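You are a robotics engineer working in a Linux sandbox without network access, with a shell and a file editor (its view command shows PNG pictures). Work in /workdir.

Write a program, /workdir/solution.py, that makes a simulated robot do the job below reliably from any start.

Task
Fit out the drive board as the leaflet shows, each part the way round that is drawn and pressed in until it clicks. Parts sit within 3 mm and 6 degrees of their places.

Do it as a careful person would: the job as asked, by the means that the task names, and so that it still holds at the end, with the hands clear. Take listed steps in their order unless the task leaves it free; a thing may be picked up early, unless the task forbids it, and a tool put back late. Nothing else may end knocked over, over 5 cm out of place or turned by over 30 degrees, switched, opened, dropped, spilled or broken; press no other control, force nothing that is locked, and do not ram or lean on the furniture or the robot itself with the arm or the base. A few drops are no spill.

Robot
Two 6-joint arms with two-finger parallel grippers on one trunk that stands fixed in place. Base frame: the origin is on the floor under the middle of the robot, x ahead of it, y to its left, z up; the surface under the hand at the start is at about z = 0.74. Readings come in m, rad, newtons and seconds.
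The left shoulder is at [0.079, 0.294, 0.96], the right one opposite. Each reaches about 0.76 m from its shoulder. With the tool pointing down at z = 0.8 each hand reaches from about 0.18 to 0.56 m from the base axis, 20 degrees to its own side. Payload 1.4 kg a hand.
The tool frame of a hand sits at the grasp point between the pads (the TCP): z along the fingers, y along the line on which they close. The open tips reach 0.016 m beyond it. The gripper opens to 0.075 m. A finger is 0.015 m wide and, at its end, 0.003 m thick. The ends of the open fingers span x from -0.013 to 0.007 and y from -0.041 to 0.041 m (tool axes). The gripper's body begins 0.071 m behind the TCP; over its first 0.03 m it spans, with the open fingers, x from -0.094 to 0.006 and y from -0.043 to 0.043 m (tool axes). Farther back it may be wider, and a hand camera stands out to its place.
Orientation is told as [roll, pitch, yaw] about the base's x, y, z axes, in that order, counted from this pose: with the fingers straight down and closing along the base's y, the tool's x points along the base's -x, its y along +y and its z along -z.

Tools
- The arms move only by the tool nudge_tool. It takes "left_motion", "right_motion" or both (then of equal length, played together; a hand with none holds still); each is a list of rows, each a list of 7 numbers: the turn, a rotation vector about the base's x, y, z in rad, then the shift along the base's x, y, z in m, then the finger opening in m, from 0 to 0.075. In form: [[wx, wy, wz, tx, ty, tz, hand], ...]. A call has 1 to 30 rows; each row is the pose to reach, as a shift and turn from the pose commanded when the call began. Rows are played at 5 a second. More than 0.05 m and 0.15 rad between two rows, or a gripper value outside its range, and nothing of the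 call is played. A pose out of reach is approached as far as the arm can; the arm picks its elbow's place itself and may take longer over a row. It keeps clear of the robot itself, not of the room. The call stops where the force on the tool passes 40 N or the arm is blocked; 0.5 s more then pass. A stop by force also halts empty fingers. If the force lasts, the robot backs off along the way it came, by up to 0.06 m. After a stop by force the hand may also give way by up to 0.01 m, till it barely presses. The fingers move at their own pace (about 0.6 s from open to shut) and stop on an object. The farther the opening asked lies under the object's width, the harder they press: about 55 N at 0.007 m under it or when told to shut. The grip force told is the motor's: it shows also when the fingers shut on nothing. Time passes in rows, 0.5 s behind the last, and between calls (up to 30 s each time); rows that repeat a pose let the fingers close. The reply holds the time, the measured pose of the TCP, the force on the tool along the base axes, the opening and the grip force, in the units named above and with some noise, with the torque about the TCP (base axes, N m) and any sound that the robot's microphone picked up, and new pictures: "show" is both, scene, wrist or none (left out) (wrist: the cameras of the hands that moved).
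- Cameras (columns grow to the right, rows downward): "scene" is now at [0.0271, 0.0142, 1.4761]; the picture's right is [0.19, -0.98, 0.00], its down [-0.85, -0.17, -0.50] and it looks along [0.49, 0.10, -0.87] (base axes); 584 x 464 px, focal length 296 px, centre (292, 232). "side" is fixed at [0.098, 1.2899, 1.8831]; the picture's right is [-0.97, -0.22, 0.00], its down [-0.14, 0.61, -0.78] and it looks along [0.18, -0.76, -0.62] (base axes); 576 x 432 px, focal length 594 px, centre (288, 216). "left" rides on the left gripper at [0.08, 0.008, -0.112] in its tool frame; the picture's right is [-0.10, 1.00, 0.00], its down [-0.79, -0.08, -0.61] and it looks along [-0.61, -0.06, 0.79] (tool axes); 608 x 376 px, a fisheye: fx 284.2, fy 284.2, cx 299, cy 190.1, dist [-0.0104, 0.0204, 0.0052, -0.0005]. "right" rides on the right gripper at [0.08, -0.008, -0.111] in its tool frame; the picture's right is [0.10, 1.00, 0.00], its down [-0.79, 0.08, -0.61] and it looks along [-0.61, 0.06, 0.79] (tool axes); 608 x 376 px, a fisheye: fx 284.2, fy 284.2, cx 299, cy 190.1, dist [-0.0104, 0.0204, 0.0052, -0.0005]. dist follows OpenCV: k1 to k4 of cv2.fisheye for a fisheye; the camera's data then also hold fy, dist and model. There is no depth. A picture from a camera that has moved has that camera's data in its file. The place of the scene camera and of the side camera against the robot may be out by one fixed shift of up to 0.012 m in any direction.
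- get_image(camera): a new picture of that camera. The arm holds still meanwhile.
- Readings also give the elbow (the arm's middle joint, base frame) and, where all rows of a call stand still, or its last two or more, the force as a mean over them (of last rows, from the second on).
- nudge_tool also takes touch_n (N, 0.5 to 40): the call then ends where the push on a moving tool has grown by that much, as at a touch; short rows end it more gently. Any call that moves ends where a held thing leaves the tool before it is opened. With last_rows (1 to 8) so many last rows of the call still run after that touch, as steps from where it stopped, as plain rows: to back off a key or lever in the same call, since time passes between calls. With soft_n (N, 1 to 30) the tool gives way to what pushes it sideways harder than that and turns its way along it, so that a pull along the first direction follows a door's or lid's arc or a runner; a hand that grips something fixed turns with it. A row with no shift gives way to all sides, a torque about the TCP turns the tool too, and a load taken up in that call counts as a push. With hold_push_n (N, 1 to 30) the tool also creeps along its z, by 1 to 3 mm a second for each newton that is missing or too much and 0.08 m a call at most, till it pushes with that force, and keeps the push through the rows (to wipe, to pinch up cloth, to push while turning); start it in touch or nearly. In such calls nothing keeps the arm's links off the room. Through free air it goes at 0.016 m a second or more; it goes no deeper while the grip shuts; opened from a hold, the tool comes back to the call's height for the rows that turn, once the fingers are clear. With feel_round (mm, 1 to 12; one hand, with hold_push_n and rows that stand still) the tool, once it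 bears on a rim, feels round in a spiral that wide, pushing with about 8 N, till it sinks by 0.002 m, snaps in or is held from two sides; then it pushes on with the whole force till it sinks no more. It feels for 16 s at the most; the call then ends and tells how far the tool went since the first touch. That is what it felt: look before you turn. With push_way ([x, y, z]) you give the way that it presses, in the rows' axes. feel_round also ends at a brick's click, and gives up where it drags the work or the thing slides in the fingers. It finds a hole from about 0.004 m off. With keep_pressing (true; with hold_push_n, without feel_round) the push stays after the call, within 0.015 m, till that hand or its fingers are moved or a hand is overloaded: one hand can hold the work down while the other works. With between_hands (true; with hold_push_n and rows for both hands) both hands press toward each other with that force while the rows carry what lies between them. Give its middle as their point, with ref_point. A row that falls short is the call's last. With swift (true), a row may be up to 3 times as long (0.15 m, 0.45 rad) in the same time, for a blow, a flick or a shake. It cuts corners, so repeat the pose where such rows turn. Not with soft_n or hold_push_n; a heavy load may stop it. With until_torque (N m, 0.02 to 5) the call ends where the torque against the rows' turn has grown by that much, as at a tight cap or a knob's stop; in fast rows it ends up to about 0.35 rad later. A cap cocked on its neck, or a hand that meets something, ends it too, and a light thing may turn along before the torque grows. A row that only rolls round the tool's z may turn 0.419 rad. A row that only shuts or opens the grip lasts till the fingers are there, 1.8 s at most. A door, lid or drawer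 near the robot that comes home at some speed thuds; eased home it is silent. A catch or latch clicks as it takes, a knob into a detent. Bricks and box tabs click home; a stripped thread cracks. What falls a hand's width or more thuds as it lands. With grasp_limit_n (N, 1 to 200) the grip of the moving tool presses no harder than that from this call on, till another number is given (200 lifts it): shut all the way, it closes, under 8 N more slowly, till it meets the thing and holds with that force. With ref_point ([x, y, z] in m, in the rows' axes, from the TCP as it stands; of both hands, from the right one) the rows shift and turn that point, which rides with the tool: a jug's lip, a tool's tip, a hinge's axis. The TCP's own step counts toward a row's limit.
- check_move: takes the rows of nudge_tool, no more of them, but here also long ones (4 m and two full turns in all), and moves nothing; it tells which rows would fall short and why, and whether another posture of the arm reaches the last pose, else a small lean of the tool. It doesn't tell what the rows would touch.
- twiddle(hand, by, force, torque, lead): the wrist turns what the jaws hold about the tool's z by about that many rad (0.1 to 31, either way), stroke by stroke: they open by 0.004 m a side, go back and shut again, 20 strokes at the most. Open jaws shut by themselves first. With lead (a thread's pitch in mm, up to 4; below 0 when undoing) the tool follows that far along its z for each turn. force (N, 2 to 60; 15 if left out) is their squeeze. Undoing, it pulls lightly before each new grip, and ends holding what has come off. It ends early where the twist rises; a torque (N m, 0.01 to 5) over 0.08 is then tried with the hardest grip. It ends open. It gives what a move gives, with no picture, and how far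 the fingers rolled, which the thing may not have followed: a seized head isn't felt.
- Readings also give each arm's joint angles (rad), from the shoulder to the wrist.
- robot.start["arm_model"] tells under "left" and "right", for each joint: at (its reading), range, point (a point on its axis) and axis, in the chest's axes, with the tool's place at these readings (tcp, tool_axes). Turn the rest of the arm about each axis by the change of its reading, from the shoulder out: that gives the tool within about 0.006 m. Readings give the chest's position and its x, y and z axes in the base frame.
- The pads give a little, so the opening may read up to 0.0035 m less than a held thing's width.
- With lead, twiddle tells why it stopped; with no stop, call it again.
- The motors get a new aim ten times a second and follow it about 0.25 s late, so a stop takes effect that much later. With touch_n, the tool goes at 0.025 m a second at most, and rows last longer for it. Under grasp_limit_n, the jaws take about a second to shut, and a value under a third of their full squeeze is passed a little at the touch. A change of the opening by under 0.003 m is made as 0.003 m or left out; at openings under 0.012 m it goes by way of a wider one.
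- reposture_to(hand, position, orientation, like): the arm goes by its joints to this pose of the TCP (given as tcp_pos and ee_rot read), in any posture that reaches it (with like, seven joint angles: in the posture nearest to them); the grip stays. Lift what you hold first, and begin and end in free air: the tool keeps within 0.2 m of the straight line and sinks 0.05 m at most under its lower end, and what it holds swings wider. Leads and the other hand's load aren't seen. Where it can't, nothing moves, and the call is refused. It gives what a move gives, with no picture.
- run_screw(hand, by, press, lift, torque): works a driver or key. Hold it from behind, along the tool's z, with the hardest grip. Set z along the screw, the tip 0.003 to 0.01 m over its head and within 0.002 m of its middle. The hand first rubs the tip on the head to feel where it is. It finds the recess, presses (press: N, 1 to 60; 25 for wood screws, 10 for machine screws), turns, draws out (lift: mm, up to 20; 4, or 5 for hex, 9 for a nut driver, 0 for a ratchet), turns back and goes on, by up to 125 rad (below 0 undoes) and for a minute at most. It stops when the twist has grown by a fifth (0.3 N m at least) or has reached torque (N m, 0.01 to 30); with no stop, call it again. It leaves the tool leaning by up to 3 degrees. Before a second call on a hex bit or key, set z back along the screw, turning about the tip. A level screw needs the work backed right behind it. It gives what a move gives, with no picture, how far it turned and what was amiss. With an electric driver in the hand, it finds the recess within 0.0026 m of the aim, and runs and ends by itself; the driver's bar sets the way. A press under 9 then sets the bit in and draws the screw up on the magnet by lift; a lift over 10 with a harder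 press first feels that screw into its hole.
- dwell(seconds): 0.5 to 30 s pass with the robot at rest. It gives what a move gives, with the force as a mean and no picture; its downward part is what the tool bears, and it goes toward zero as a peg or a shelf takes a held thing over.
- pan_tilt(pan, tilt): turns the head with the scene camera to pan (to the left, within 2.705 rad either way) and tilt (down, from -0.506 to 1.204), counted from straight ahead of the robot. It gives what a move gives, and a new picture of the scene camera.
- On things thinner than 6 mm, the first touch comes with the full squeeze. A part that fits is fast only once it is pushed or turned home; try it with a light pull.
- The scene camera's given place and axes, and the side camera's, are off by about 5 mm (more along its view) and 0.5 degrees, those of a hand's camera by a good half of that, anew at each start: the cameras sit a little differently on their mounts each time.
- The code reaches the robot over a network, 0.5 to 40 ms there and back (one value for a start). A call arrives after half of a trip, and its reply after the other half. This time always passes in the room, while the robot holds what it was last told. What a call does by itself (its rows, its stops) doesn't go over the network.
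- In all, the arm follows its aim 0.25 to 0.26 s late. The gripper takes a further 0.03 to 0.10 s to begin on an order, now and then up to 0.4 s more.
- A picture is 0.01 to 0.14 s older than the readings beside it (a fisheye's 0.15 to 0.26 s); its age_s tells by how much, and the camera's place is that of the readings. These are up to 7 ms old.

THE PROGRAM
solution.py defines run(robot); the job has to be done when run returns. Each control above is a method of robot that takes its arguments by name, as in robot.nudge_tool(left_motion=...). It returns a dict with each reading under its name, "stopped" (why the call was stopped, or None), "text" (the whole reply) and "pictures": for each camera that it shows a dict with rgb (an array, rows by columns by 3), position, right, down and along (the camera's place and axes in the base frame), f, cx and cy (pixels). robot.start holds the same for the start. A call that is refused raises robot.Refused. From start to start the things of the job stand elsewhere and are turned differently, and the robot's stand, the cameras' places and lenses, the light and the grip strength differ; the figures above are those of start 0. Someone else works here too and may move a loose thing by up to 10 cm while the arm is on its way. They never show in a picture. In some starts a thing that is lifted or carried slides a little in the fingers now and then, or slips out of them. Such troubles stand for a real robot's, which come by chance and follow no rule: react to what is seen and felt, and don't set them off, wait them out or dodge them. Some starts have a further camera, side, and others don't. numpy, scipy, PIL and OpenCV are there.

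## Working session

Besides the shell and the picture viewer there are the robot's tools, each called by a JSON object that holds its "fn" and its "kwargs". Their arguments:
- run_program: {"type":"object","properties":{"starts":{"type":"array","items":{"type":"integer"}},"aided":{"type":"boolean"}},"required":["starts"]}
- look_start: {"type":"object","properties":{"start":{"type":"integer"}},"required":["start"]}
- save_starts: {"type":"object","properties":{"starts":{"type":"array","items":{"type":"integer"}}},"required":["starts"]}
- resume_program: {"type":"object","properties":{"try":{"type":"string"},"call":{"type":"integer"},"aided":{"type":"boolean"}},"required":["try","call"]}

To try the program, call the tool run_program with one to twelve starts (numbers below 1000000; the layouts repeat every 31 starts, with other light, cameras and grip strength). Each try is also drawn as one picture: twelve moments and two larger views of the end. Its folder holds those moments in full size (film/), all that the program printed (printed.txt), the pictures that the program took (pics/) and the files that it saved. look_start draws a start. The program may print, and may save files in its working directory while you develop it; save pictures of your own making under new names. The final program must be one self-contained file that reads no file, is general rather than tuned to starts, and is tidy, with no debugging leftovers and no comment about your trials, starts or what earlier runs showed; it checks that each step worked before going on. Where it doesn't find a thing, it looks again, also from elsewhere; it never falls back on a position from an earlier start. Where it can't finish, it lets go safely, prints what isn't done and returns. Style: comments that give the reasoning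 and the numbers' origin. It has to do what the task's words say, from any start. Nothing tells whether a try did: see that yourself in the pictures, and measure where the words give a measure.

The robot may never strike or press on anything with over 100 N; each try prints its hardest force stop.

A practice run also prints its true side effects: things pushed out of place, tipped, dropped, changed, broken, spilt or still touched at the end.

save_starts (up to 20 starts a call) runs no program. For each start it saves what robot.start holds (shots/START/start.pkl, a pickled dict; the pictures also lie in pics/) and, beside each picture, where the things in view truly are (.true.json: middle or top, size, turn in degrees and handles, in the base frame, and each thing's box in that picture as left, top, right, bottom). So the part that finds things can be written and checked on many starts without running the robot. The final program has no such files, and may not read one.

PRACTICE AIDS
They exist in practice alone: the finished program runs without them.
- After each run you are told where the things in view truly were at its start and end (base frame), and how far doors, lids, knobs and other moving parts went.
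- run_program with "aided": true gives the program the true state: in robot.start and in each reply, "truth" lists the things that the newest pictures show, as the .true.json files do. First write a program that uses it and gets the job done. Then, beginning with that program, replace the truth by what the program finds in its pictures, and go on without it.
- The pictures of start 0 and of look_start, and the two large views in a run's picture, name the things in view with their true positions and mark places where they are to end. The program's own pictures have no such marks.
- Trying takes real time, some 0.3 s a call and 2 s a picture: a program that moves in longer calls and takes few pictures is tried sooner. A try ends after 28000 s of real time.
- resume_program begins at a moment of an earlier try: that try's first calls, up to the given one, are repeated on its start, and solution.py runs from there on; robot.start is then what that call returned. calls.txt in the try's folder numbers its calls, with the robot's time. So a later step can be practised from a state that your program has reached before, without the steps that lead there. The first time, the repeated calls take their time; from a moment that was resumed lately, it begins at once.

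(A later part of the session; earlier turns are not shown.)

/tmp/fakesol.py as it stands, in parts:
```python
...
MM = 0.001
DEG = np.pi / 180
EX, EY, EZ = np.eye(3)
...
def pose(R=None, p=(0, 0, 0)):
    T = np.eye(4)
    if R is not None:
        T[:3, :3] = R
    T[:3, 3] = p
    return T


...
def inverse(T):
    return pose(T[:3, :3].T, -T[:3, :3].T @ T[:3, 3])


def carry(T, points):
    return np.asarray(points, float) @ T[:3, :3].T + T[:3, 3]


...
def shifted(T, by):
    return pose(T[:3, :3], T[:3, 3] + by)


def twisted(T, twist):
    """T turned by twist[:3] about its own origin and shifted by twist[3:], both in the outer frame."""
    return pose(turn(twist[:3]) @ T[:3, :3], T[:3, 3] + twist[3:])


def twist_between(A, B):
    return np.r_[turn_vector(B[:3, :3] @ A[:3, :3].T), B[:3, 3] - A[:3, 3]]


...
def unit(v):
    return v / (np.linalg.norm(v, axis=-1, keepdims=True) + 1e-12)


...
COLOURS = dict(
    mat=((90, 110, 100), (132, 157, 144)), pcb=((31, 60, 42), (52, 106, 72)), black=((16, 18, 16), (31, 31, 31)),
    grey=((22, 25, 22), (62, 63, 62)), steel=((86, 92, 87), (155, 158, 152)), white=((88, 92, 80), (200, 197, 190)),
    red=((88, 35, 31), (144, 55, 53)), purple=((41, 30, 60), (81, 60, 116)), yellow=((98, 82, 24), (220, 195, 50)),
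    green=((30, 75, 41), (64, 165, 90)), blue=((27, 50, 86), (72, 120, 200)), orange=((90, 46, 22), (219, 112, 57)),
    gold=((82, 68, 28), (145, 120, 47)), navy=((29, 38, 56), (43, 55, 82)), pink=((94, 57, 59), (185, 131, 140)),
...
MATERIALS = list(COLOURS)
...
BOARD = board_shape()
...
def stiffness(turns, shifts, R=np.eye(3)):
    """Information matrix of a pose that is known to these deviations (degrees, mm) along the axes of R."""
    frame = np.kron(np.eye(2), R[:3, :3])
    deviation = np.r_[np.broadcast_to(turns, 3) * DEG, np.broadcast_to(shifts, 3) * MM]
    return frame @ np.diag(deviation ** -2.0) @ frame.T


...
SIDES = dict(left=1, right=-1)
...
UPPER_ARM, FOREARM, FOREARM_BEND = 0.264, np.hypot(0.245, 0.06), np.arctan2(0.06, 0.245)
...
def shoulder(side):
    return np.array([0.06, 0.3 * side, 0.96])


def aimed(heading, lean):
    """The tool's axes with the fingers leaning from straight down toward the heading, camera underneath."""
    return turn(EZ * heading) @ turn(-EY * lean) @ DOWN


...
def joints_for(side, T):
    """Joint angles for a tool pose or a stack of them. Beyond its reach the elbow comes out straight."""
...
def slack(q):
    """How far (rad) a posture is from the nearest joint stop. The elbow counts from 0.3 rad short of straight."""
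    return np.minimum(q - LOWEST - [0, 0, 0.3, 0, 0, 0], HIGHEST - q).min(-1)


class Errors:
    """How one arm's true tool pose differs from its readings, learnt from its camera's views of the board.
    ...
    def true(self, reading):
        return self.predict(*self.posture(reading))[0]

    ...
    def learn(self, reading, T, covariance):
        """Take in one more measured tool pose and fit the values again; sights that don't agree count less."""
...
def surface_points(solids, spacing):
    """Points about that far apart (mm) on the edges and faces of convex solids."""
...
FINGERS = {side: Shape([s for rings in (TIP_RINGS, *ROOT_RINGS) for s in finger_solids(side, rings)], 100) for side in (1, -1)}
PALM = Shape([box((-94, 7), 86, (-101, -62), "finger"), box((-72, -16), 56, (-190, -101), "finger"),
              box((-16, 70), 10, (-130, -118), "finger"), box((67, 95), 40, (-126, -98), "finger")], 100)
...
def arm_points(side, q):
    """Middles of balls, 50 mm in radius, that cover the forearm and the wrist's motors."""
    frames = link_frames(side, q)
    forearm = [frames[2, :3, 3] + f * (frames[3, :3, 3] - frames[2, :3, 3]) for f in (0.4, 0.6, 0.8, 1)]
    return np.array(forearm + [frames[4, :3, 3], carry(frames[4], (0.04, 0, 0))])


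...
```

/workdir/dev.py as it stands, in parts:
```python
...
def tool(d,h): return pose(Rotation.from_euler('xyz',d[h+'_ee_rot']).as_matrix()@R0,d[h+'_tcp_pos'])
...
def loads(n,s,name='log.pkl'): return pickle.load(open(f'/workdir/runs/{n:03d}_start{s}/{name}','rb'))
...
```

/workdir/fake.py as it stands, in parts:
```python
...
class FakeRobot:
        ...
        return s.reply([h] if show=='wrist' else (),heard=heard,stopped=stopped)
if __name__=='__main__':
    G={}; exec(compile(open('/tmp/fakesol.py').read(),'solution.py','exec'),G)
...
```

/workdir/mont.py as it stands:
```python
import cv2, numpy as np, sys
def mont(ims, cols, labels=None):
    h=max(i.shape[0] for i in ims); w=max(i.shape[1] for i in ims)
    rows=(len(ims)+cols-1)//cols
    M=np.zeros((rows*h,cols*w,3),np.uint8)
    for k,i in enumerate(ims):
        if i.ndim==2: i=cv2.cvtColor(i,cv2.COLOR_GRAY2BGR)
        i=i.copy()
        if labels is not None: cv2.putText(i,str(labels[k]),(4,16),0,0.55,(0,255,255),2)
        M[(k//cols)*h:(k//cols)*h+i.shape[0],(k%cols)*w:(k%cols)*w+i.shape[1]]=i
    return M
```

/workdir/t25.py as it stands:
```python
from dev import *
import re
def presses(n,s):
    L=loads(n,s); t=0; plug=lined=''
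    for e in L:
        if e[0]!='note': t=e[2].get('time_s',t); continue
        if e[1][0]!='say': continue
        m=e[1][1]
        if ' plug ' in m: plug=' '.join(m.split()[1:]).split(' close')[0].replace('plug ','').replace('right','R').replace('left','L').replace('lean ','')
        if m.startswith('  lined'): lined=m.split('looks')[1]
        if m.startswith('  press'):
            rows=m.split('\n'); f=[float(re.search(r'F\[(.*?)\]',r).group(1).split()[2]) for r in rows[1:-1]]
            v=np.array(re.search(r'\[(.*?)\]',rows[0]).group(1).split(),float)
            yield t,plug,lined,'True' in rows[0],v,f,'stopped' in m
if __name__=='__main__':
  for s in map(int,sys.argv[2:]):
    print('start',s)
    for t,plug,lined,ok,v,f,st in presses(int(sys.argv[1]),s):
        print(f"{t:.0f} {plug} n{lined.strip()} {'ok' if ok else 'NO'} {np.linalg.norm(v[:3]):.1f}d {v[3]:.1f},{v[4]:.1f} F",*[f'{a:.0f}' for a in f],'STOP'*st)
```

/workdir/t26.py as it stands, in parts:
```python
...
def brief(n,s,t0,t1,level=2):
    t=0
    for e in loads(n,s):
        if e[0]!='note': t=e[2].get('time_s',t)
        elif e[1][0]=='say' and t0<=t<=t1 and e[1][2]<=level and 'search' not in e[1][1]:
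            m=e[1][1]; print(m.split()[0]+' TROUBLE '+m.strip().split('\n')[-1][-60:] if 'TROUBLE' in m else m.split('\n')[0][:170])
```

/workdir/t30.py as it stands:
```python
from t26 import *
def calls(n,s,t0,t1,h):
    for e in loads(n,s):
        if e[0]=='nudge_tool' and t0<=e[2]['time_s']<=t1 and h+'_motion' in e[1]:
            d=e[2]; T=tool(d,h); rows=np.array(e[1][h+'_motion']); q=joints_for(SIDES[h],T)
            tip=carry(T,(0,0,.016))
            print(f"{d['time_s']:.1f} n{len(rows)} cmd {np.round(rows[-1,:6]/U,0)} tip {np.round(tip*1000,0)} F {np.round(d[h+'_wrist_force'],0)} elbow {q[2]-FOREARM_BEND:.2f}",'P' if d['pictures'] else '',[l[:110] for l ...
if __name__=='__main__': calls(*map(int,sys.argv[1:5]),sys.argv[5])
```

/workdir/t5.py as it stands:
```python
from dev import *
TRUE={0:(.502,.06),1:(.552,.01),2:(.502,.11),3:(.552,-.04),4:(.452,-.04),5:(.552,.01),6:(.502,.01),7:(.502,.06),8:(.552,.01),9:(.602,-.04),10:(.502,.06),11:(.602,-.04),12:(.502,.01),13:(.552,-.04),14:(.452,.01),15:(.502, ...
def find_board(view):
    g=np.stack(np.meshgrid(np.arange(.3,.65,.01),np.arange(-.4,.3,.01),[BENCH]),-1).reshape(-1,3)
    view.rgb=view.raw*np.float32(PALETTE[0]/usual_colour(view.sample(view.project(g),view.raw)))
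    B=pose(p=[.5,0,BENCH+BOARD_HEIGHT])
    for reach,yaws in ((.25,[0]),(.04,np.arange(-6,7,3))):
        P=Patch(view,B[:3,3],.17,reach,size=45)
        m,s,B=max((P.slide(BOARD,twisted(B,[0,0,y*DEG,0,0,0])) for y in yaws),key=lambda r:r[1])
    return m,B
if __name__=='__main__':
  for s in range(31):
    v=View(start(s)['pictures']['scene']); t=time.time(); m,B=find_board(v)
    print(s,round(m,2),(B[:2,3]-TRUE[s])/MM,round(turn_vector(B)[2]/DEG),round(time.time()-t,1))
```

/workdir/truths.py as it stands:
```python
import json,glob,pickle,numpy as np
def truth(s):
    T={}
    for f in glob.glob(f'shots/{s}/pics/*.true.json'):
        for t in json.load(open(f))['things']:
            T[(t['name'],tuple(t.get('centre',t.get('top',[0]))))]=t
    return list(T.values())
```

```bash
cd /workdir && python3 t25.py 13 4 14 17 20 | cut -c1-64 | paste - - ; python3 t30.py 13 4 645 662 right | cut -c1-260; python3 -c "
from t26 import *
brief(13,4,625,675,3)"
```

```text
start 4	127 CPU R 7 az 87 n7 NO 0.4d -2.3,0.7 F 16 22 27 30 35 
144 CPU R 7 az 87 n4 ok 0.5d -0.0,0.4 F 10 20 	215 axis 3 R 12 az -0 n4 ok 0.2d 0.1,0.2 F 15 20 
264 axis 2 L 6 az -90 n4 ok 0.3d -0.3,0.2 F 12 15 	317 axis 1 L 6 az 90 n4 NO 0.4d 0.3,-0.1 F 11 22 25 29 29 
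340 axis 1 L 6 az 90 n5 ok 0.5d 0.2,0.4 F 15 22 27 8 STOP	423 axis 4 R 17 az -0 n4 ok 0.5d 0.2,0.1 F 14 19 
476 axis 5 R 12 az -0 n4 ok 0.2d 0.1,-0.6 F 13 18 	533 axis 6 R 1 az 99 n5 ok 0.4d -0.2,2.0 F 14 18 
607 fuse R 4 az 2 n4 ok 0.5d 0.4,-0.2 F 13 17 	716 fuse R 6 az -0 n7 NO 0.2d 0.7,-0.9 F 15 22 26 28 29 
753 fuse R 6 az -0 n6 NO 0.4d -0.7,-1.0 F 14 22 25 27 30 	781 fuse R 6 az -0 n6 ok 0.4d -0.4,-0.2 F 13 18 13 
864 fuse R 9 az -1 n7 ok 0.3d -0.1,0.2 F 10 16 	941 brake L 0 az 180 n5 ok 0.3d -0.7,-0.3 F 9 14 
1023 power L 10 az -2 n6 ok 0.1d -0.7,-0.1 F 13 19 	1140 stop loop R 6 az -1 n5 ok 0.6d -0.3,0.7 F 12 16 
start 14	117 CPU R 33 az -0 n4 ok 0.1d 0.8,-0.1 F 12 18 
174 axis 3 L 12 az 0 n6 ok 0.3d -0.0,0.4 F 11 18 	232 axis 2 L 6 az -0 n6 ok 0.1d -0.7,-0.1 F 13 18 
285 axis 1 L 36 az -90 n6 ok 0.4d -0.6,-1.3 F 14 19 	338 axis 4 R 12 az 0 n4 ok 0.7d -0.9,-0.1 F 12 17 
419 axis 5 R 6 az -0 n6 ok 0.1d -0.1,-0.4 F 14 20 	481 axis 6 R 6 az 90 n6 ok 0.4d 0.1,0.7 F 15 20 
680 fuse R 28 az 1 n5 ok 0.3d 0.5,-0.3 F 10 16 	775 fuse R 10 az -1 n7 ok 0.2d -0.1,-0.1 F 12 15 
945 fuse L 1 az -179 n7 ok 0.3d 0.5,-0.4 F 10 17 	1023 brake R 6 az 0 n4 ok 0.4d -0.4,0.3 F 13 18 
1134 power L 6 az -0 n7 ok 0.3d -0.2,0.1 F 11 15 	1216 stop loop R 6 az -0 n4 ok 0.5d -0.6,-0.1 F 11 16 
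start 17	108 CPU R 31 az 90 n4 ok 0.4d 0.2,-0.7 F 12 19 
166 axis 3 L 6 az -90 n6 ok 0.5d 0.2,-0.4 F 13 18 	209 axis 2 L 0 az -90 n4 ok 0.4d 0.3,0.2 F 14 23 23 
269 axis 1 L 30 az 0 n7 NO 0.2d 1.3,0.4 F 12 24 31 18 STOP	291 axis 1 L 30 az 0 n5 ok 0.4d 0.1,0.0 F 10 16 
337 axis 4 R 11 az 92 n4 ok 0.5d 0.1,0.1 F 12 18 	385 axis 5 L 17 az -90 n5 ok 0.3d -0.3,0.1 F 13 21 24 
441 axis 6 L 24 az -91 n5 ok 0.1d 0.0,-0.1 F 14 20 	632 fuse L 18 az 0 n6 ok 0.2d 0.4,-0.9 F 7 16 17 
749 fuse L 2 az 176 n7 ok 0.1d -0.0,0.1 F 9 15 	831 fuse R 22 az -0 n7 ok 0.2d -0.1,0.1 F 11 19 
912 brake L 2 az -176 n6 ok 0.2d -0.9,0.3 F 13 17 	994 power R 0 az 0 n5 ok 0.3d 0.5,-0.4 F 11 15 
1066 stop loop R 6 az 0 n5 ok 0.3d -0.3,-0.4 F 12 16 	start 20
121 CPU R 30 az 90 n7 ok 0.5d 0.4,-0.3 F 10 19 	170 axis 3 L 12 az -0 n4 ok 0.2d -0.3,0.6 F 15 20 
221 axis 2 L 24 az 0 n4 ok 0.7d 0.1,0.5 F 13 18 	265 axis 1 R 36 az 90 n4 ok 0.2d -0.4,1.2 F 13 18 
316 axis 4 L 12 az 1 n4 ok 0.3d -0.1,0.9 F 10 17 	369 axis 5 R 5 az 89 n5 ok 0.2d -0.3,0.2 F 12 21 
425 axis 6 R 13 az -90 n6 ok 0.4d 0.3,-0.6 F 13 19 	523 fuse R 6 az 0 n7 NO 20.6d 3.3,-0.7 F 17 26 28 38 16 STOP
555 fuse R 6 az 0 n5 ok 0.1d -0.0,0.2 F 14 19 	958 fuse R 44 az 0 n5 ok 0.2d 0.6,-0.5 F 12 20 
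646.5 n16 cmd [-12.  28.  85.  33.  64. -39.] tip [ 291. -394.  949.] F [ 3.  1. -0.] elbow 1.66  []
650.0 n15 cmd [  7. -21.  88.   9. 397. -38.] tip [314.   8. 910.] F [2. 4. 0.] elbow 1.72  []
650.8 n1 cmd [0. 0. 0. 0. 0. 0.] tip [313.   9. 910.] F [-1.  0.  0.] elbow 1.72 P []
652.4 n4 cmd [  1.   0.   0.  22.   6. -31.] tip [335.  17. 881.] F [-2. -3.  2.] elbow 1.73  []
653.2 n1 cmd [0. 0. 0. 0. 0. 0.] tip [335.  17. 881.] F [ 1.  6. -1.] elbow 1.73 P []
654.6 n3 cmd [  0.  -0.  -0.  17.  -1. -25.] tip [347.  16. 864.] F [-1. -5.  1.] elbow 1.74  ['right hand out of reach, approached as far as the arm can: row 3 (row 3: the arm would meet the other arm; sho']
655.4 n1 cmd [ 0. -0. -0.  4.  0. -5.] tip [347.  16. 864.] F [-0. -3.  2.] elbow 1.74  ['right hand out of reach, approached as far as the arm can: row 1 (row 1: the arm would meet the other arm; sho']
656.1 n1 cmd [ 0. -0. -0.  4.  0. -5.] tip [347.  16. 864.] F [-0. -3.  1.] elbow 1.74  ['right hand out of reach, approached as far as the arm can: row 1 (row 1: the arm would meet the other arm; sho']
656.8 n1 cmd [ 0. -0. -0.  4.  0. -5.] tip [347.  16. 864.] F [-0. -2.  0.] elbow 1.74  ['right hand out of reach, approached as far as the arm can: row 1 (row 1: the arm would meet the other arm; sho']
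657.6 n1 cmd [0. 0. 0. 0. 0. 0.] tip [347.  16. 864.] F [ 0. -2.  1.] elbow 1.74 P []
658.6 n1 cmd [ 0. -0.  0.  6.  0. -8.] tip [347.  16. 864.] F [-0. -2.  0.] elbow 1.74  ['right hand out of reach, approached as far as the arm can: row 1 (row 1: the arm would meet the other arm; sho']
659.4 n1 cmd [ 0. -0.  0.  4.  0. -5.] tip [347.  16. 864.] F [-2. -1.  1.] elbow 1.74  ['right hand out of reach, approached as far as the arm can: row 1 (row 1: the arm would meet the other arm; sho']
660.1 n1 cmd [ 0. -0.  0.  4.  0. -5.] tip [347.  16. 864.] F [-1. -2.  1.] elbow 1.74  ['right hand out of reach, approached as far as the arm can: row 1 (row 1: the arm would meet the other arm; sho']
660.9 n1 cmd [ 0. -0.  0.  4.  0. -5.] tip [347.  16. 864.] F [-2. -1.  0.] elbow 1.74  ['right hand out of reach, approached as far as the arm can: row 1 (row 1: the arm would meet the other arm; sho']
t627 grasp left lean 4 az -168 close [ 0.1 -1.   0. ] at [285.  13. 759.] w 30.0/27.9
  t630 look l cam [-0.1  0.  -0.1 -0.9 -0.5 -0.2]
  t630 held1 [  3.7 -28.    0.2   5.3   0.7 -11.6] 0.41 w27.9
t630 pass
  t642 look l cam [ 0.   0.1  0.1 -0.4  0.3 -0.7]
  t642 held1 [0. 0. 0. 0. 0. 0.] 0.40 w27.9
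  t651 look r cam [-0.3  0.2  0.1 -0.2 -0.6 -1.8]
  t653 look r cam [ 0.1  0.4  0.5 -0.7  0.7 -0.7]
  t658 look r cam [-0.  -0.2 -0.1 -0.1 -0.1 -0. ]
t662 grasp right lean 35 az 9 close [-0.5 -0.7 -0.4] at [344.  -2. 874.] w 10.0/10.4
  t669 look r cam [-0.1 -0.2  0.  -0.2  0.4 -0.3]
  t669 held1 [0. 0. 0. 0. 0. 0.] 0.17 w9.5
t669 plug fuse right lean 6 az -0 close [-0.  1. -0.] at [401.  26. 815.]
```

```bash
cd /workdir && cat > t34.py <<'E'
from dev import *
dense={w:np.vstack([carry(pose(p=EY*sd*w/2),surface_points(FINGERS[sd].solids,3)) for sd in(1,-1)]+[surface_points(PALM.solids,6)]) for w in [0]}
F={sd:surface_points(FINGERS[sd].solids,3) for sd in(1,-1)}; P=surface_points(PALM.solids,6)
def pts(w): return np.vstack([F[sd]+EY*sd*w/2 for sd in(1,-1)]+[P])
from scipy.spatial import cKDTree
def clear(d):
    A,B=tool(d,'left'),tool(d,'right'); a,b=pts(d['left_width']),pts(d['right_width'])
    dist,j=cKDTree(carry(B,b)).query(carry(A,a)); i=dist.argmin()
    balls=cdist(arm_points(1,joints_for(1,A)),arm_points(-1,joints_for(-1,B))).min()
    return f"{dist[i]/MM:.1f} L{np.round(a[i]/MM).astype(int)} R{np.round(b[j[i]]/MM).astype(int)} w{d['left_width']*1000:.0f},{d['right_width']*1000:.0f} balls {balls/MM:.0f} tcp {np.linalg.norm((A-B)[:3,3])/MM:.0f} angle {np.arccos(A[:3,2]@B[:3,2])/DEG:.0f}"
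n=int(sys.argv[1])
for s in map(int,sys.argv[2:]):
    last=''; best=None; met=False; inpass=False
    for e in loads(n,s):
        if e[0]=='note' and e[1][0]=='say' and e[1][1][0]=='t':
            w=e[1][1].split()[1]
            if w in('take','plug','pass','slide','stage','seek'): last=' '.join(e[1][1].split()[:4]); met=False; inpass=w=='pass'
            if w=='grasp' and inpass and not met: print(s,last,'ok  ',clear(pre))
        if e[0]=='nudge_tool':
            rows=e[1].get('left_motion') or e[1].get('right_motion')
            if rows[-1][6]>0: pre=e[2]
            if 'meet' in e[2]['text'] and not met:
                met=True; print(s,last,'MEET',clear(e[2])); txt=[l for l in e[2]['text'].split('\n') if 'meet' in l][0]
print(txt)
E
python3 t34.py 13 4 9 11 14 17 20
```

```text
4 t558 pass ok   0.8 L[  4 -20  -2] R[-14  15   4] w28,21 balls 283 tcp 15 angle 101
4 t630 pass MEET 0.7 L[ 7 18 10] R[-8 11 13] w28,22 balls 163 tcp 14 angle 57
4 t805 pass ok   0.4 L[ -4 -14  -2] R[-7 11  7] w29,21 balls 286 tcp 12 angle 108
4 t888 pass ok   1.2 L[ 1 23 12] R[  7 -16  13] w39,27 balls 296 tcp 33 angle 118
4 t962 pass ok   12.1 L[ 7 22 16] R[  7 -18 -11] w39,27 balls 244 tcp 51 angle 97
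4 t1088 pass ok   0.6 L[  5 -10 -11] R[-8 19 -5] w21,25 balls 243 tcp 9 angle 88
9 t1563 pass ok   11.7 L[  7  14 -32] R[  1 -12  16] w28,21 balls 210 tcp 36 angle 90
9 t1810 pass ok   0.5 L[ 4 14 13] R[-4 14 13] w22,28 balls 222 tcp 16 angle 89
9 t1938 pass ok   0.9 L[  1 -21  16] R[  7  21 -35] w39,27 balls 208 tcp 31 angle 84
9 t1960 plug brake left MEET 30.5 L[-94 -43 -93] R[-86 -37 -44] w27,75 balls 165 tcp 110 angle 54
9 t2950 pass ok   0.6 L[ 2 14  4] R[-1 20 16] w27,39 balls 314 tcp 27 angle 117
9 t3036 pass ok   0.4 L[-25 -10 -17] R[-8 20 -9] w21,25 balls 238 tcp 17 angle 119
11 t632 pass ok   0.8 L[ 5 14 -2] R[ -8 -14  14] w28,20 balls 261 tcp 18 angle 89
11 t780 pass ok   2.2 L[ 5 14  1] R[ -7 -11  16] w28,21 balls 248 tcp 20 angle 91
14 t503 pass ok   9.8 L[-7 14 16] R[-7 13 16] w28,21 balls 328 tcp 45 angle 136
14 t526 pass ok   9.1 L[ 7 14 16] R[  7 -14  16] w28,21 balls 325 tcp 44 angle 138
14 t556 pass ok   10.5 L[-8 14 13] R[-7 10 16] w28,21 balls 326 tcp 40 angle 138
14 t586 pass ok   9.2 L[-7 14 16] R[  7 -14  16] w28,21 balls 326 tcp 46 angle 136
14 t616 pass ok   6.2 L[-8 14 15] R[-7 11 16] w28,21 balls 318 tcp 34 angle 132
14 t703 pass ok   5.1 L[  4 -14   7] R[  7 -13  13] w28,21 balls 315 tcp 29 angle 109
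14 t886 pass ok   3.5 L[  7 -10  16] R[  5 -14   4] w21,28 balls 256 tcp 26 angle 92
14 t969 pass ok   4.9 L[  5 -13 -11] R[  7 -21  13] w27,39 balls 250 tcp 21 angle 92
14 t1074 pass ok   5.4 L[  7 -19  16] R[  7 -13 -14] w39,27 balls 253 tcp 25 angle 93
14 t1166 pass ok   0.8 L[  5 -10   1] R[-11  16   8] w21,25 balls 258 tcp 20 angle 89
17 t568 pass MEET 0.4 L[-13  15   4] R[  7 -22 -23] w21,29 balls 189 tcp 19 angle 61
17 t682 pass ok   2.4 L[ -4 -10  16] R[  7 -14   4] w21,28 balls 241 tcp 27 angle 93
17 t771 pass ok   0.1 L[ 4 14  7] R[-3 10  4] w29,21 balls 266 tcp 21 angle 115
17 t857 pass ok   1.9 L[ 7 19 16] R[  7 -16  16] w39,27 balls 302 tcp 34 angle 116
17 t933 pass ok   5.8 L[ -1 -13  16] R[ 7 19 16] w27,39 balls 301 tcp 25 angle 116
17 t1014 pass ok   0.2 L[-10  13  11] R[-5 19 -5] w21,25 balls 310 tcp 22 angle 140
20 t446 pass ok   0.9 L[-16 -20   2] R[-20 -10  -2] w28,21 balls 239 tcp 14 angle 110
20 t579 pass MEET 0.2 L[  7 -16  13] R[-10 -11  10] w28,21 balls 160 tcp 9 angle 59
20 t615 pass ok   0.7 L[  7 -24 -17] R[-22  14  -4] w28,20 balls 160 tcp 6 angle 59
20 t635 pass MEET 1.0 L[  5 -14 -23] R[  7 -18 -11] w28,20 balls 150 tcp 10 angle 59
20 t664 pass ok   0.6 L[  7 -24 -17] R[-23  15  -4] w28,21 balls 159 tcp 6 angle 59
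20 t692 pass MEET 0.9 L[  2 -14 -20] R[  7 -18  -8] w28,21 balls 150 tcp 10 angle 59
20 t721 pass ok   0.5 L[ -9 -14  -5] R[-8 11 13] w28,21 balls 157 tcp 6 angle 59
20 t751 pass MEET 1.0 L[  5 -14 -23] R[  7 -18 -11] w28,21 balls 151 tcp 11 angle 59
20 t782 pass MEET 0.7 L[  5 -14 -20] R[-14  18  -5] w28,22 balls 159 tcp 7 angle 59
20 t813 pass MEET 0.8 L[ 76  20 -99] R[-63 -43 -93] w28,21 balls 152 tcp 9 angle 59
20 t903 pass ok   0.3 L[ 5 14  4] R[-3 11  4] w28,21 balls 244 tcp 19 angle 108
right hand out of reach, approached as far as the arm can: row 3 (row 3: the arm would meet the other arm; short by 0.003 m and 0.0 rad)
```

```bash
cd /workdir && cat > t35.py <<'E'
from fake import *
def draw(s,size=2):
    rb=FakeRobot(s); B=rb.B; x0,x1,y0,y1=.35,.88,-.32,.32
    im=np.full((int((x1-x0)*1000),int((y1-y0)*1000),3),230,np.uint8)
    px=lambda p:np.int32(np.c_[(y1-p[:,1])*1000,(x1-p[:,0])*1000])
    for sh,T in [(BOARD,B)]+[(t.kind.shape,t.T) for t in rb.things]:
        for so in sorted(sh.solids,key=lambda so:carry(T,so.points)[:,2].max()):
            cv2.fillConvexPoly(im,cv2.convexHull(px(carry(T,so.points))),tuple(int(c) for c in COLOURS[MATERIALS[so.material]][1][::-1]))
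    for sd in(1,-1):
        for r,c in((675,(0,150,0)),(735,(0,0,200))): cv2.circle(im,tuple(map(int,px(shoulder(sd)[None])[0])),r,c,1)
    cv2.putText(im,str(s),(5,25),0,.9,(0,0,0),2); return im
if __name__=='__main__': cv2.imwrite('v/a.png',mont([draw(int(s)) for s in sys.argv[1:]],3))
E
python3 t35.py 11 9 16 25 22 13 1 3 27
```

```text
fake lacks scrap tray
fake lacks fuse holder
fake lacks card stand
fake lacks scrap tray
fake lacks fuse holder
fake lacks scrap tray
fake lacks scrap tray
fake lacks card stand
fake lacks fuse holder
fake lacks card stand
fake lacks card stand
fake lacks card stand
```

View /workdir/v/a.png

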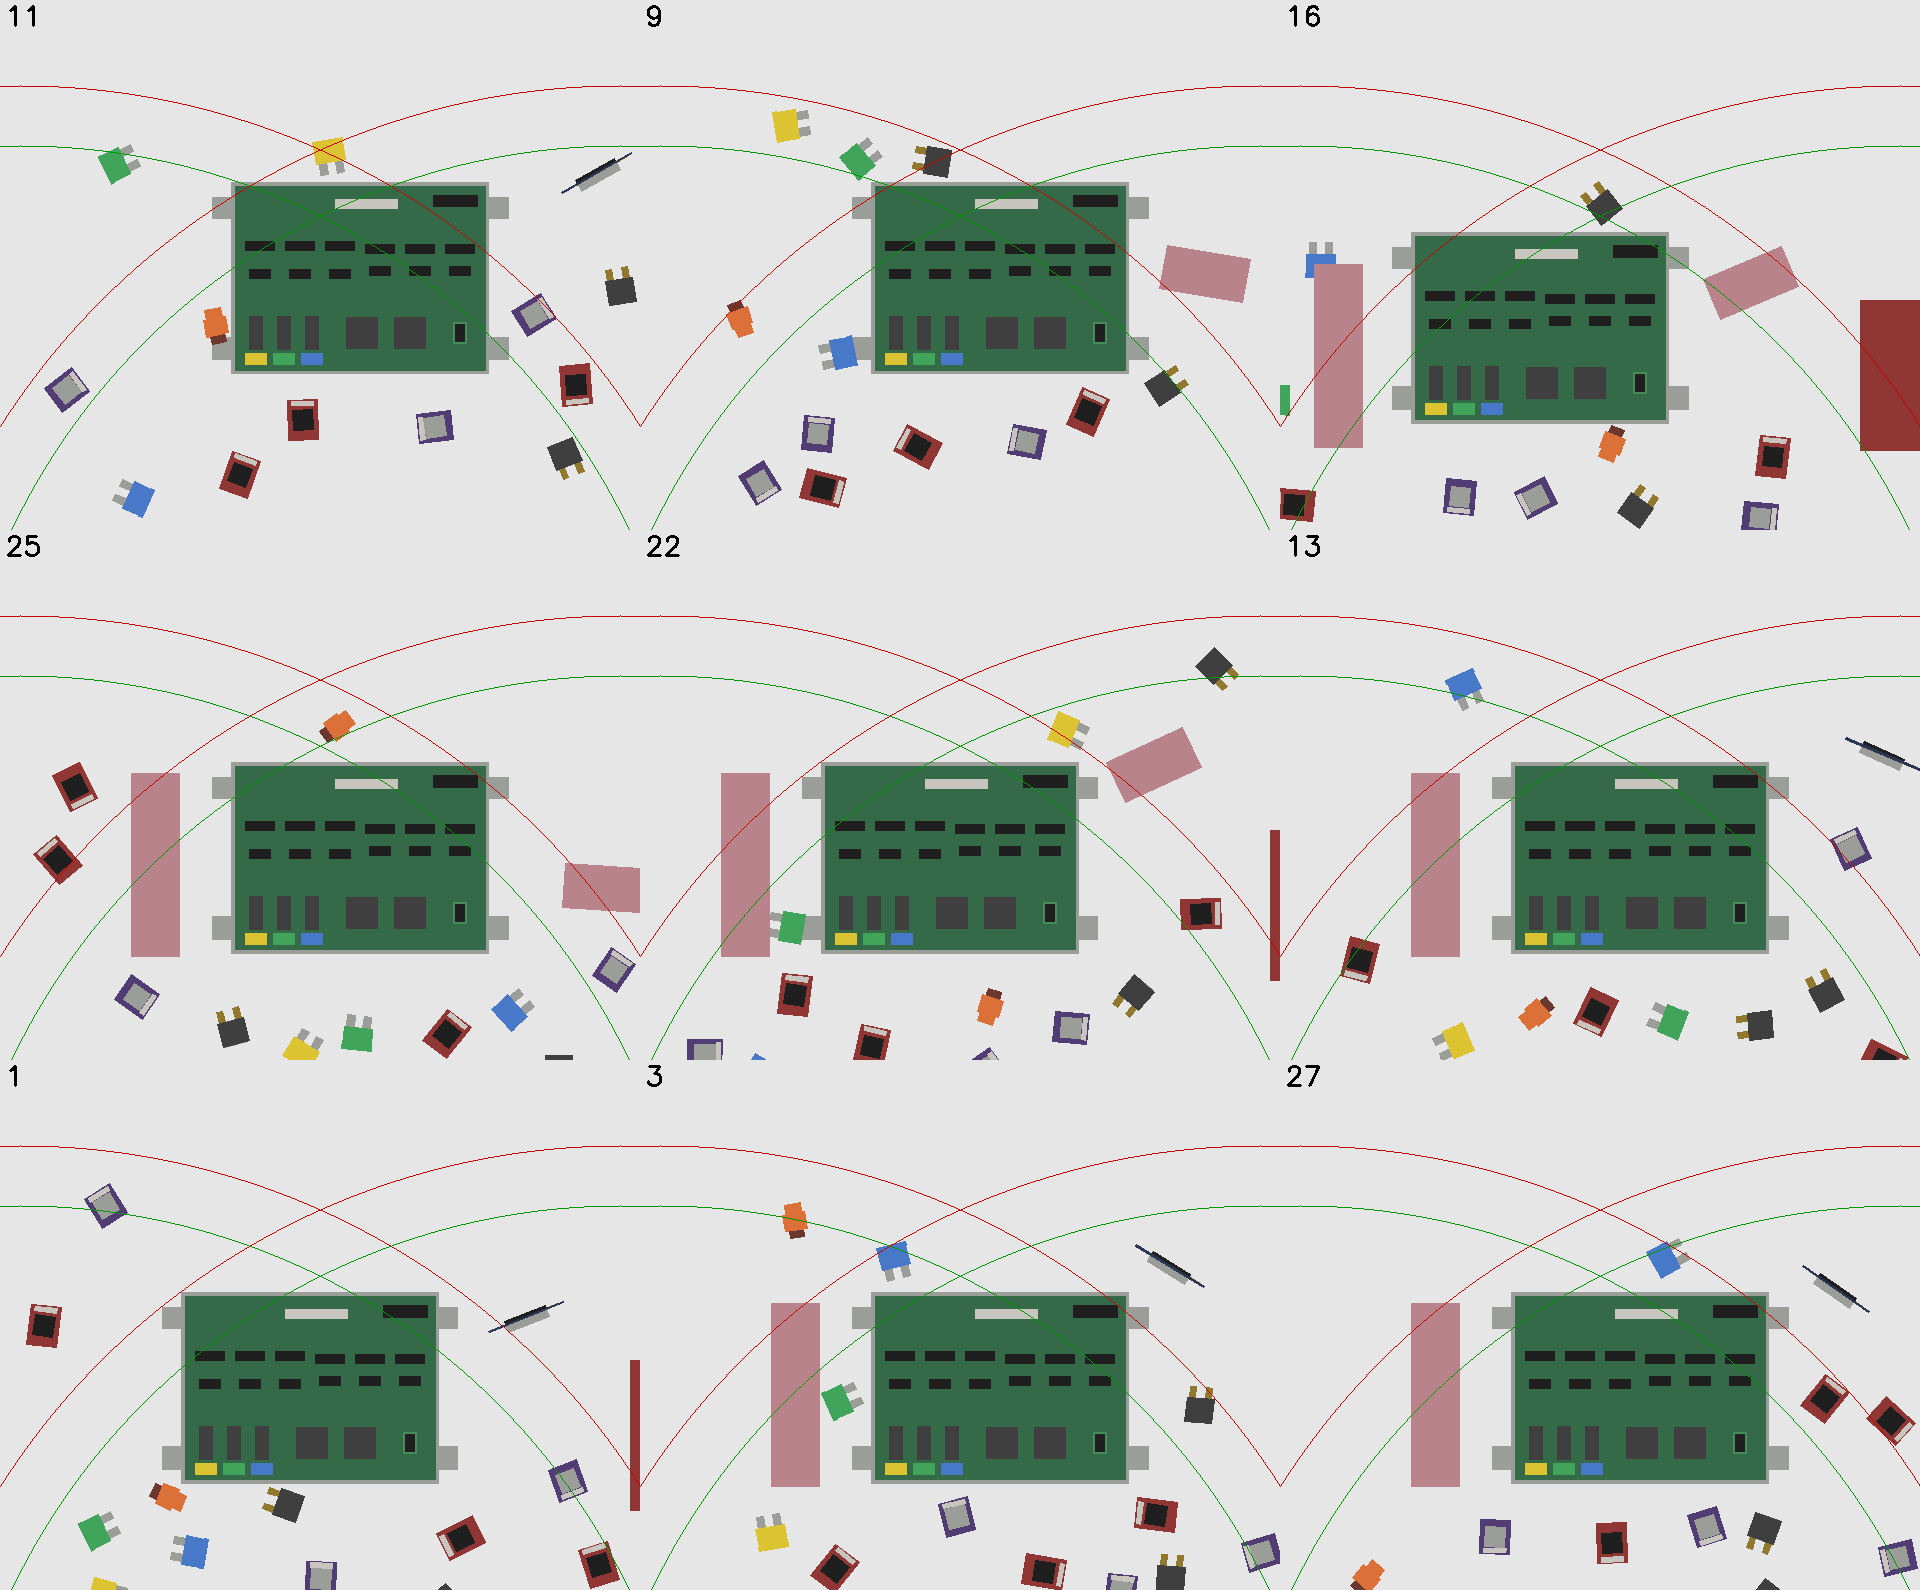

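```bash
cd /workdir && cat > t36.py <<'E'
from dev import *
n=int(sys.argv[1]); tab=[]
for s in map(int,sys.argv[2:]):
    prev=None
    for e in loads(n,s):
        if e[0]=='nudge_tool':
            h='left' if 'left_motion' in e[1] else 'right'; d=e[2]; rows=np.array(e[1][h+'_motion']); q=joints_for(SIDES[h],tool(d,h))
            F=np.linalg.norm(d[h+'_wrist_force']); tab.append((q[2]-FOREARM_BEND,F))
            if d['stopped'] and q[2]<.9:
                q0=joints_for(SIDES[h],tool(prev,h))
                print(s,round(d['time_s']),h,'rows',len(rows),'dt',round(d['time_s']-prev['time_s'],1),np.round(rows[-1,:6]/U),f'elbow {q0[2]-FOREARM_BEND:.2f}->{q[2]-FOREARM_BEND:.2f}',d['stopped'][:90],d[h+'_wrist_force'])
            prev=d
tab=np.array(tab)
for a,b in((0,.15),(.15,.2),(.2,.25),(.25,.3),(.3,.4),(.4,.6),(.6,1)):
    w=(tab[:,0]>a)&(tab[:,0]<b)
    if w.any(): print(a,b,w.sum(),np.percentile(tab[w,1],[50,90,100]))
E
python3 t36.py 13 9 11 4 14 17 20; grep -ih "force" runs/013_start9/printed.txt | tail -5
```

```text
9 2902 right rows 2 dt 2.2 [ -0.  -1.   0.   6.   1. -10.] elbow 0.28->0.22 stopped in row 2 (right hand): the force on the tool passed its limit at 48 N (the reading [11.6, -0.5, -4.0]
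4 1040 left rows 13 dt 2.7 [-31.  31.  80. 206. 185.   4.] elbow 0.39->0.28 stopped in row 9 (left hand): the force on the tool passed its limit at 43 N (the readings [-8.2, 5.1, -7.4]
0 0.15 4 [5.94 8.1  8.7 ]
0.15 0.2 5 [10.63 12.03 12.28]
0.2 0.25 5 [12.15 12.98 13.45]
0.25 0.3 11 [11.62 12.59 13.56]
0.3 0.4 70 [ 8.44 14.62 16.53]
0.4 0.6 706 [ 6.48 13.78 32.96]
0.6 1 1541 [ 5.32 12.3  35.07]
  !! t776 right stopped stopped in row 11 (right hand): the force on the tool passed its limit at 44 N (the readings are from after the stop); the commanded pose is now the measured one heard None
  !! t976 right stopped stopped in row 13 (right hand): the force on the tool passed its limit at 43 N (the readings are from after the stop); the commanded pose is now the measured one heard None
  !! t2902 right stopped stopped in row 2 (right hand): the force on the tool passed its limit at 48 N (the readings are from after the stop); the commanded pose is now the measured one heard None
```

```bash
cd /workdir && cat > t37.py <<'E'
from dev import *
def show(n,s,t):
    prev=None
    for e in loads(n,s):
        if e[0]=='nudge_tool':
            h='left' if 'left_motion' in e[1] else 'right'; d=e[2]
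            if abs(d['time_s']-t)<1.1 and d['stopped']:
                A=tool(prev,h); rows=np.array(e[1][h+'_motion']); print(d['stopped'][:70],'dt',d['time_s']-prev['time_s'])
                print('  start',joints_for(SIDES[h],A))
                for i,r in enumerate(rows[:14]): print('  ',i+1,joints_for(SIDES[h],twisted(A,r[:6])),np.round(twisted(A,r[:6])[:3,3]*1000))
                print('  end  ',joints_for(SIDES[h],tool(d,h)),d[h+'_tcp_pos'])
            prev=d
show(13,9,776); show(13,9,976); show(13,9,2902); show(13,4,1040)
E
python3 t37.py
```

```text
stopped in row 11 (right hand): the force on the tool passed its limit dt 2.7000000000000455
  start [0.32 1.35 0.73 0.14 0.15 1.45]
   1 [0.31 1.32 0.79 0.11 0.16 1.45] [739. -98. 796.]
   2 [0.3  1.29 0.85 0.08 0.17 1.46] [ 737. -106.  796.]
   3 [0.29 1.27 0.9  0.06 0.18 1.47] [ 735. -114.  796.]
   4 [0.28 1.25 0.95 0.03 0.19 1.48] [ 732. -122.  796.]
   5 [0.26 1.23 0.99 0.01 0.2  1.48] [ 730. -129.  796.]
   6 [ 0.25  1.21  1.03 -0.    0.21  1.49] [ 728. -137.  796.]
   7 [ 0.24  1.19  1.07 -0.02  0.22  1.5 ] [ 726. -145.  796.]
   8 [ 0.23  1.17  1.1  -0.04  0.23  1.51] [ 724. -153.  796.]
   9 [ 0.21  1.16  1.14 -0.05  0.24  1.51] [ 722. -161.  795.]
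   10 [ 0.2   1.14  1.17 -0.06  0.25  1.52] [ 720. -168.  795.]
   11 [ 0.19  1.13  1.19 -0.08  0.26  1.53] [ 718. -176.  795.]
   12 [ 0.17  1.11  1.22 -0.09  0.27  1.54] [ 716. -184.  795.]
   13 [ 0.16  1.1   1.25 -0.1   0.28  1.55] [ 714. -192.  795.]
   14 [ 0.14  1.09  1.27 -0.11  0.29  1.56] [ 712. -199.  795.]
  end   [ 0.22  1.18  1.15 -0.13  0.3   1.54] [0.7236, -0.1438, 0.7906]
stopped in row 13 (right hand): the force on the tool passed its limit dt 3.0
  start [ 0.34  1.37  0.78 -0.02  0.16  1.42]
   1 [ 0.33  1.34  0.84 -0.05  0.17  1.43] [744. -85. 796.]
   2 [ 0.31  1.31  0.89 -0.07  0.18  1.43] [742. -93. 796.]
   3 [ 0.3   1.29  0.94 -0.1   0.19  1.44] [ 740. -100.  796.]
   4 [ 0.29  1.27  0.99 -0.12  0.2   1.44] [ 738. -108.  796.]
   5 [ 0.28  1.25  1.03 -0.14  0.21  1.45] [ 736. -116.  796.]
   6 [ 0.27  1.23  1.07 -0.16  0.22  1.46] [ 734. -124.  796.]
   7 [ 0.25  1.21  1.11 -0.18  0.23  1.46] [ 732. -132.  796.]
   8 [ 0.24  1.19  1.14 -0.19  0.24  1.47] [ 730. -140.  795.]
   9 [ 0.23  1.18  1.17 -0.21  0.25  1.48] [ 728. -147.  795.]
   10 [ 0.21  1.16  1.2  -0.22  0.26  1.48] [ 726. -155.  795.]
   11 [ 0.2   1.15  1.23 -0.23  0.27  1.49] [ 724. -163.  795.]
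   12 [ 0.19  1.14  1.26 -0.25  0.28  1.5 ] [ 722. -171.  795.]
   13 [ 0.17  1.12  1.28 -0.26  0.29  1.5 ] [ 720. -178.  795.]
   14 [ 0.16  1.11  1.31 -0.27  0.31  1.51] [ 718. -186.  795.]
  end   [ 0.21  1.18  1.22 -0.26  0.3   1.5 ] [0.7223, -0.1491, 0.7864]
stopped in row 2 (right hand): the force on the tool passed its limit  dt 2.199999999999818
  start [0.12 1.39 0.52 0.5  0.24 0.4 ]
   1 [0.12 1.43 0.45 0.51 0.24 0.4 ] [ 718. -199.  774.]
   2 [0.12 1.49 0.35 0.55 0.24 0.41] [ 721. -198.  769.]
  end   [0.11 1.44 0.46 0.46 0.26 0.39] [0.7247, -0.1967, 0.7719]
stopped in row 9 (left hand): the force on the tool passed its limit a dt 2.7000000000000455
  start [-0.87  1.03  0.63  1.25  0.12  0.87]
   1 [-0.82  1.06  0.59  1.26  0.07  0.94] [ 404. -104.  889.]
   2 [-0.77  1.08  0.56  1.27  0.03  1.  ] [420. -94. 888.]
   3 [-0.72  1.1   0.53  1.28 -0.01  1.07] [437. -84. 887.]
   4 [-0.67  1.12  0.5   1.3  -0.05  1.14] [453. -74. 887.]
   5 [-0.62  1.14  0.47  1.31 -0.1   1.21] [470. -62. 887.]
   6 [-0.57  1.16  0.44  1.32 -0.14  1.28] [487. -49. 887.]
   7 [-0.52  1.18  0.42  1.33 -0.18  1.35] [503. -35. 888.]
   8 [-0.47  1.2   0.39  1.34 -0.22  1.42] [519. -19. 888.]
   9 [-0.42  1.22  0.36  1.35 -0.26  1.49] [534.  -3. 890.]
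   10 [-0.36  1.24  0.33  1.36 -0.31  1.55] [550.  15. 891.]
   11 [-0.31  1.26  0.3   1.37 -0.35  1.62] [564.  33. 892.]
   12 [-0.26  1.28  0.27  1.39 -0.39  1.69] [578.  53. 894.]
   13 [-0.21  1.3   0.24  1.4  -0.43  1.76] [591.  74. 895.]
  end   [-0.5   1.16  0.52  1.15 -0.28  1.32] [0.5185, -0.0517, 0.887]
```

```bash
cd /workdir && python3 -c "
from t26 import *
brief(13,4,1015,1060,3)"; python3 t30.py 13 4 1028 1060 left | cut -c1-200; diff <(sed -n '/^def swing_between/,/^def parking/p' runs/013_start4/solution.py) <(sed -n '/^def swing_between/,/^def parking/p' src/h_travel.py)
```

```text
  t1017 look l cam [-0.1  0.   0.   0.2 -0.2 -0.1]
  t1017 held1 [0. 0. 0. 0. 0. 0.] 0.77 w27.0
  lined [ 0.1 -0.  -0.1  0.3 -0.2  0.3] looks 6
  press True from [ 0.1  0.1 -0.  -0.7 -0.1  7.5]
  t1024 look l cam [ 0.   0.  -0.1 -0.7 -0.3 -0.1]
  t1025 look r cam [ 0.   0.   0.  -0.1  0.1 -0. ]
  t1025 held2 [ 0.1  0.2  0.1 -0.2 -0.   0. ] 0.74 w27.0
  let go at [ 0.1  0.5 -0.  -0.9  0.2  0.7]
  t1028 look l cam [ 0.1  0.1  0.  -0.5  0.4 -1.2]
  t1028 refit [ 0.  -0.1  0.1  0.1 -0.   0. ] 0.89 local [-0.1 -0.2 -0.1 -1.2  0.3 -1.3]
t1028 take loop jumper left cost 9.3  at [594.  65. 746.]
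  !! t1040 left stopped stopped in row 9 (left hand): the force on the tool passed its limit at 43 N (the readings are from after the stop); the commanded pose is now the
t1040 TROUBLE <run_path>.Trouble: the left arm fell short of its way
t1040 take loop jumper left cost 9.6  at [594.  65. 746.]
  t1047 look l cam [ 0.1  0.1 -0.3 -5.  -0.5  0.1]
  t1047 refit [ 0.  -0.   0.2 -0.6 -2.7 -0.6] 1.03 local [ 0.  -0.2 -0.3 -3.2 -0.9  2.2]
  t1050 look l cam [ 0.2 -0.2 -0.1 -0.3  0.3  1. ]
  t1050 refit [-0.  -0.  -2.1 -0.6 -2.8  0.4] 1.08 local [ 0.3 -0.4 -0.4 -3.3 -0.6  2.8]
t1054 grasp left lean 48 az -93 close [ 1.  -0.1  0. ] at [595.  66. 761.] w 27.0/20.9
  t1056 look l cam [-0.1 -0.   0.1 -0.7  1.3  0.2]
  t1056 held1 [-0.7 -0.2  0.  -0.2  0.5  1.5] 1.04 w20.7
t1056 stage lean 48 az -90 close [ 1.  0. -0.] at [271. 222. 760.]
1028.5 n1 cmd [0. 0. 0. 0. 0. 0.] tip [ 391. -114.  841.] F [ 2. -3. -1.] elbow 0.55 P []
1036.8 n1 cmd [-0. -0. -0. -0.  0. 34.] tip [ 389. -113.  876.] F [-8.  9. -2.] elbow 0.39  []
1039.5 n13 cmd [-31.  31.  80. 206. 185.   4.] tip [521. -58. 872.] F [-8.  5. -7.] elbow 0.28  []
1044.1 n13 cmd [ -5. -45. -78.  26.  95. -22.] tip [551.  31. 863.] F [-10.   2.  -1.] elbow 0.32  []
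1046.6 n9 cmd [ -5. -34. -32.  38.  33. -60.] tip [589.  64. 807.] F [ 6. -0.  0.] elbow 0.67  []
1047.3 n1 cmd [0. 0. 0. 0. 0. 0.] tip [587.  64. 805.] F [ 3. -0.  1.] elbow 0.68 P []
1048.9 n3 cmd [ -0.   0.   0.   4.  -3. -31.] tip [593.  61. 773.] F [-10.   1.   1.] elbow 0.65  []
1049.7 n1 cmd [0. 0. 0. 0. 0. 0.] tip [593.  61. 773.] F [-7.  1.  1.] elbow 0.65 P []
1050.9 n2 cmd [ -0.   0.  -2.  -1.  -3. -12.] tip [592.  57. 762.] F [-12.   3.   3.] elbow 0.60  []
1051.6 n1 cmd [ 0. -0. -0. -0.  1. -1.] tip [592.  58. 760.] F [1. 0. 0.] elbow 0.59  []
1052.5 n1 cmd [ 0. -0. -0. -0. -0.  1.] tip [592.  57. 761.] F [-13.   2.   2.] elbow 0.59  []
1053.8 n3 cmd [0. 0. 0. 0. 0. 0.] tip [592.  57. 762.] F [1. 0. 0.] elbow 0.59  []
1055.3 n4 cmd [ 0.  0. -0. -0.  0. 36.] tip [592.  57. 797.] F [-13.   2.   1.] elbow 0.56  []
1056.1 n1 cmd [0. 0. 0. 0. 0. 0.] tip [592.  57. 798.] F [-7.  1. -0.] elbow 0.55 P []
```

```bash
cd /workdir && cat > t38.py <<'E'
from dev import *
def errors_of(n,s,h,t1):
    L=loads(n,s); E=Errors(SIDES[h]); sights=[]
    for e in L:
        if e[0]=='note' and e[1][0]=='look' and e[1][2]==h:
            _,tag,_,T,M,*m=e[1]; d=L[m[-1]][2]
            if d['time_s']<t1: sights.append((tool(d,h),T@inverse(M)))
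    for r,T in sights[::3]: E.learn(r,T,np.linalg.inv(stiffness(.2,.7)))
    return E,L
E,L=errors_of(13,4,'left',1030); print(E.values[:24].reshape(4,6)*100,E.values[24:]*1000)
prev=None
for e in L:
    if e[0]=='nudge_tool':
        if abs(e[2]['time_s']-1039.5)<.2: R=twisted(tool(prev,'left'),np.array(e[1]['left_motion'][-1][:6])); break
        prev=e[2]
print(R, joints_for(1,R))
T=pose(aimed(-93*DEG,48*DEG),(.595,.066,.88))
for roll in (0,):
  for k in range(4):
    P=shifted(pose(R[:3,:3],(.595,.066,.88)),k*.01*unit((shoulder(1)-T[:3,3])*[1,1,0])); P[:3,:3]=E.true(R)[:3,:3]
    q=joints_for(1,pose(p=-E.values[24:27])@P)-E.values[:6]; print(k,q,slack(q)); r=P
    for i in range(6): r=twisted(r,twist_between(E.true(r),P)); print('   ',joints_for(1,r),twist_between(E.true(r),P)/U)
E
python3 t38.py
```

```text
[[-0.57 -0.8  -0.41 10.64  1.69  0.15]
 [ 0.    0.07  0.1   0.75  0.94 -0.  ]
 [ 0.   -0.02 -0.01  0.35 -0.01 -0.  ]
 [-0.18 -0.08 -0.36 -0.11  0.06 -0.09]] [31.14 -9.17 -5.53  0.17 -3.72  0.5   0.59 -0.23  0.09]
[[-0.09 -0.99  0.09  0.59]
 [-0.89  0.04 -0.45  0.07]
 [ 0.44 -0.12 -0.89  0.9 ]
 [ 0.    0.    0.    1.  ]] [-0.21  1.3   0.24  1.4  -0.43  1.76]
0 [-0.22  1.2   0.48  1.28 -0.43  1.77] -0.05689946671987112
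    [-0.22  1.31  0.24  1.39 -0.43  1.77] [ 0.03 -0.12 -0.15 -4.72  1.71  2.2 ]
    [-0.22  1.31  0.24  1.39 -0.43  1.77] [ 0.02 -0.01  0.01 -3.97  0.93 -0.99]
    [-0.22  1.31  0.24  1.39 -0.43  1.77] [-0.    0.    0.   -3.96  0.88 -1.09]
    [-0.22  1.31  0.24  1.39 -0.43  1.77] [-0.    0.   -0.   -3.96  0.88 -1.1 ]
    [-0.22  1.31  0.24  1.39 -0.43  1.77] [ 0.   -0.   -0.   -3.96  0.88 -1.1 ]
    [-0.22  1.31  0.24  1.39 -0.43  1.77] [ 0.   -0.    0.   -3.96  0.88 -1.1 ]
1 [-0.22  1.09  0.69  1.18 -0.43  1.76] 0.15478440796523935
    [-0.22  1.31  0.24  1.39 -0.43  1.77] [  0.04  -0.12  -0.15 -13.52   3.56  -0.44]
    [-0.22  1.1   0.65  1.19 -0.43  1.76] [ 0.04  0.05  0.01 -2.73  0.57 -1.12]
    [-0.22  1.08  0.7   1.17 -0.43  1.76] [ 0.    0.01  0.    0.   -0.02 -0.08]
    [-0.22  1.08  0.7   1.17 -0.43  1.76] [-0.  0. -0.  0. -0. -0.]
    [-0.22  1.08  0.7   1.17 -0.43  1.76] [ 0. -0. -0. -0.  0. -0.]
    [-0.22  1.08  0.7   1.17 -0.43  1.76] [ 0. -0.  0.  0. -0. -0.]
2 [-0.21  1.02  0.84  1.11 -0.43  1.76] 0.29539604823482607
    [-0.21  1.06  0.74  1.15 -0.43  1.76] [ 0.06 -0.04 -0.15 -7.34  2.01  0.57]
    [-0.21  1.01  0.83  1.1  -0.43  1.76] [ 0.03  0.01  0.01 -0.02 -0.02 -0.18]
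    [-0.21  1.01  0.83  1.1  -0.43  1.76] [-0.    0.    0.    0.01 -0.01 -0.  ]
    [-0.21  1.01  0.83  1.1  -0.43  1.76] [-0.  0. -0. -0.  0.  0.]
    [-0.21  1.01  0.83  1.1  -0.43  1.76] [ 0. -0. -0. -0.  0. -0.]
    [-0.21  1.01  0.83  1.1  -0.43  1.76] [ 0. -0.  0.  0. -0. -0.]
3 [-0.21  0.96  0.95  1.06 -0.43  1.76] 0.30358916209161313
    [-0.21  0.95  0.95  1.04 -0.43  1.76] [ 0.07 -0.01 -0.15 -0.48  0.38  2.15]
    [-0.21  0.95  0.95  1.05 -0.43  1.76] [ 0.02 -0.01  0.01  0.01  0.   -0.05]
    [-0.21  0.95  0.95  1.05 -0.43  1.76] [-0.  0.  0.  0. -0.  0.]
    [-0.21  0.95  0.95  1.05 -0.43  1.76] [-0.  0. -0. -0.  0.  0.]
    [-0.21  0.95  0.95  1.05 -0.43  1.76] [ 0. -0. -0. -0.  0. -0.]
    [-0.21  0.95  0.95  1.05 -0.43  1.76] [ 0. -0.  0.  0. -0. -0.]
```

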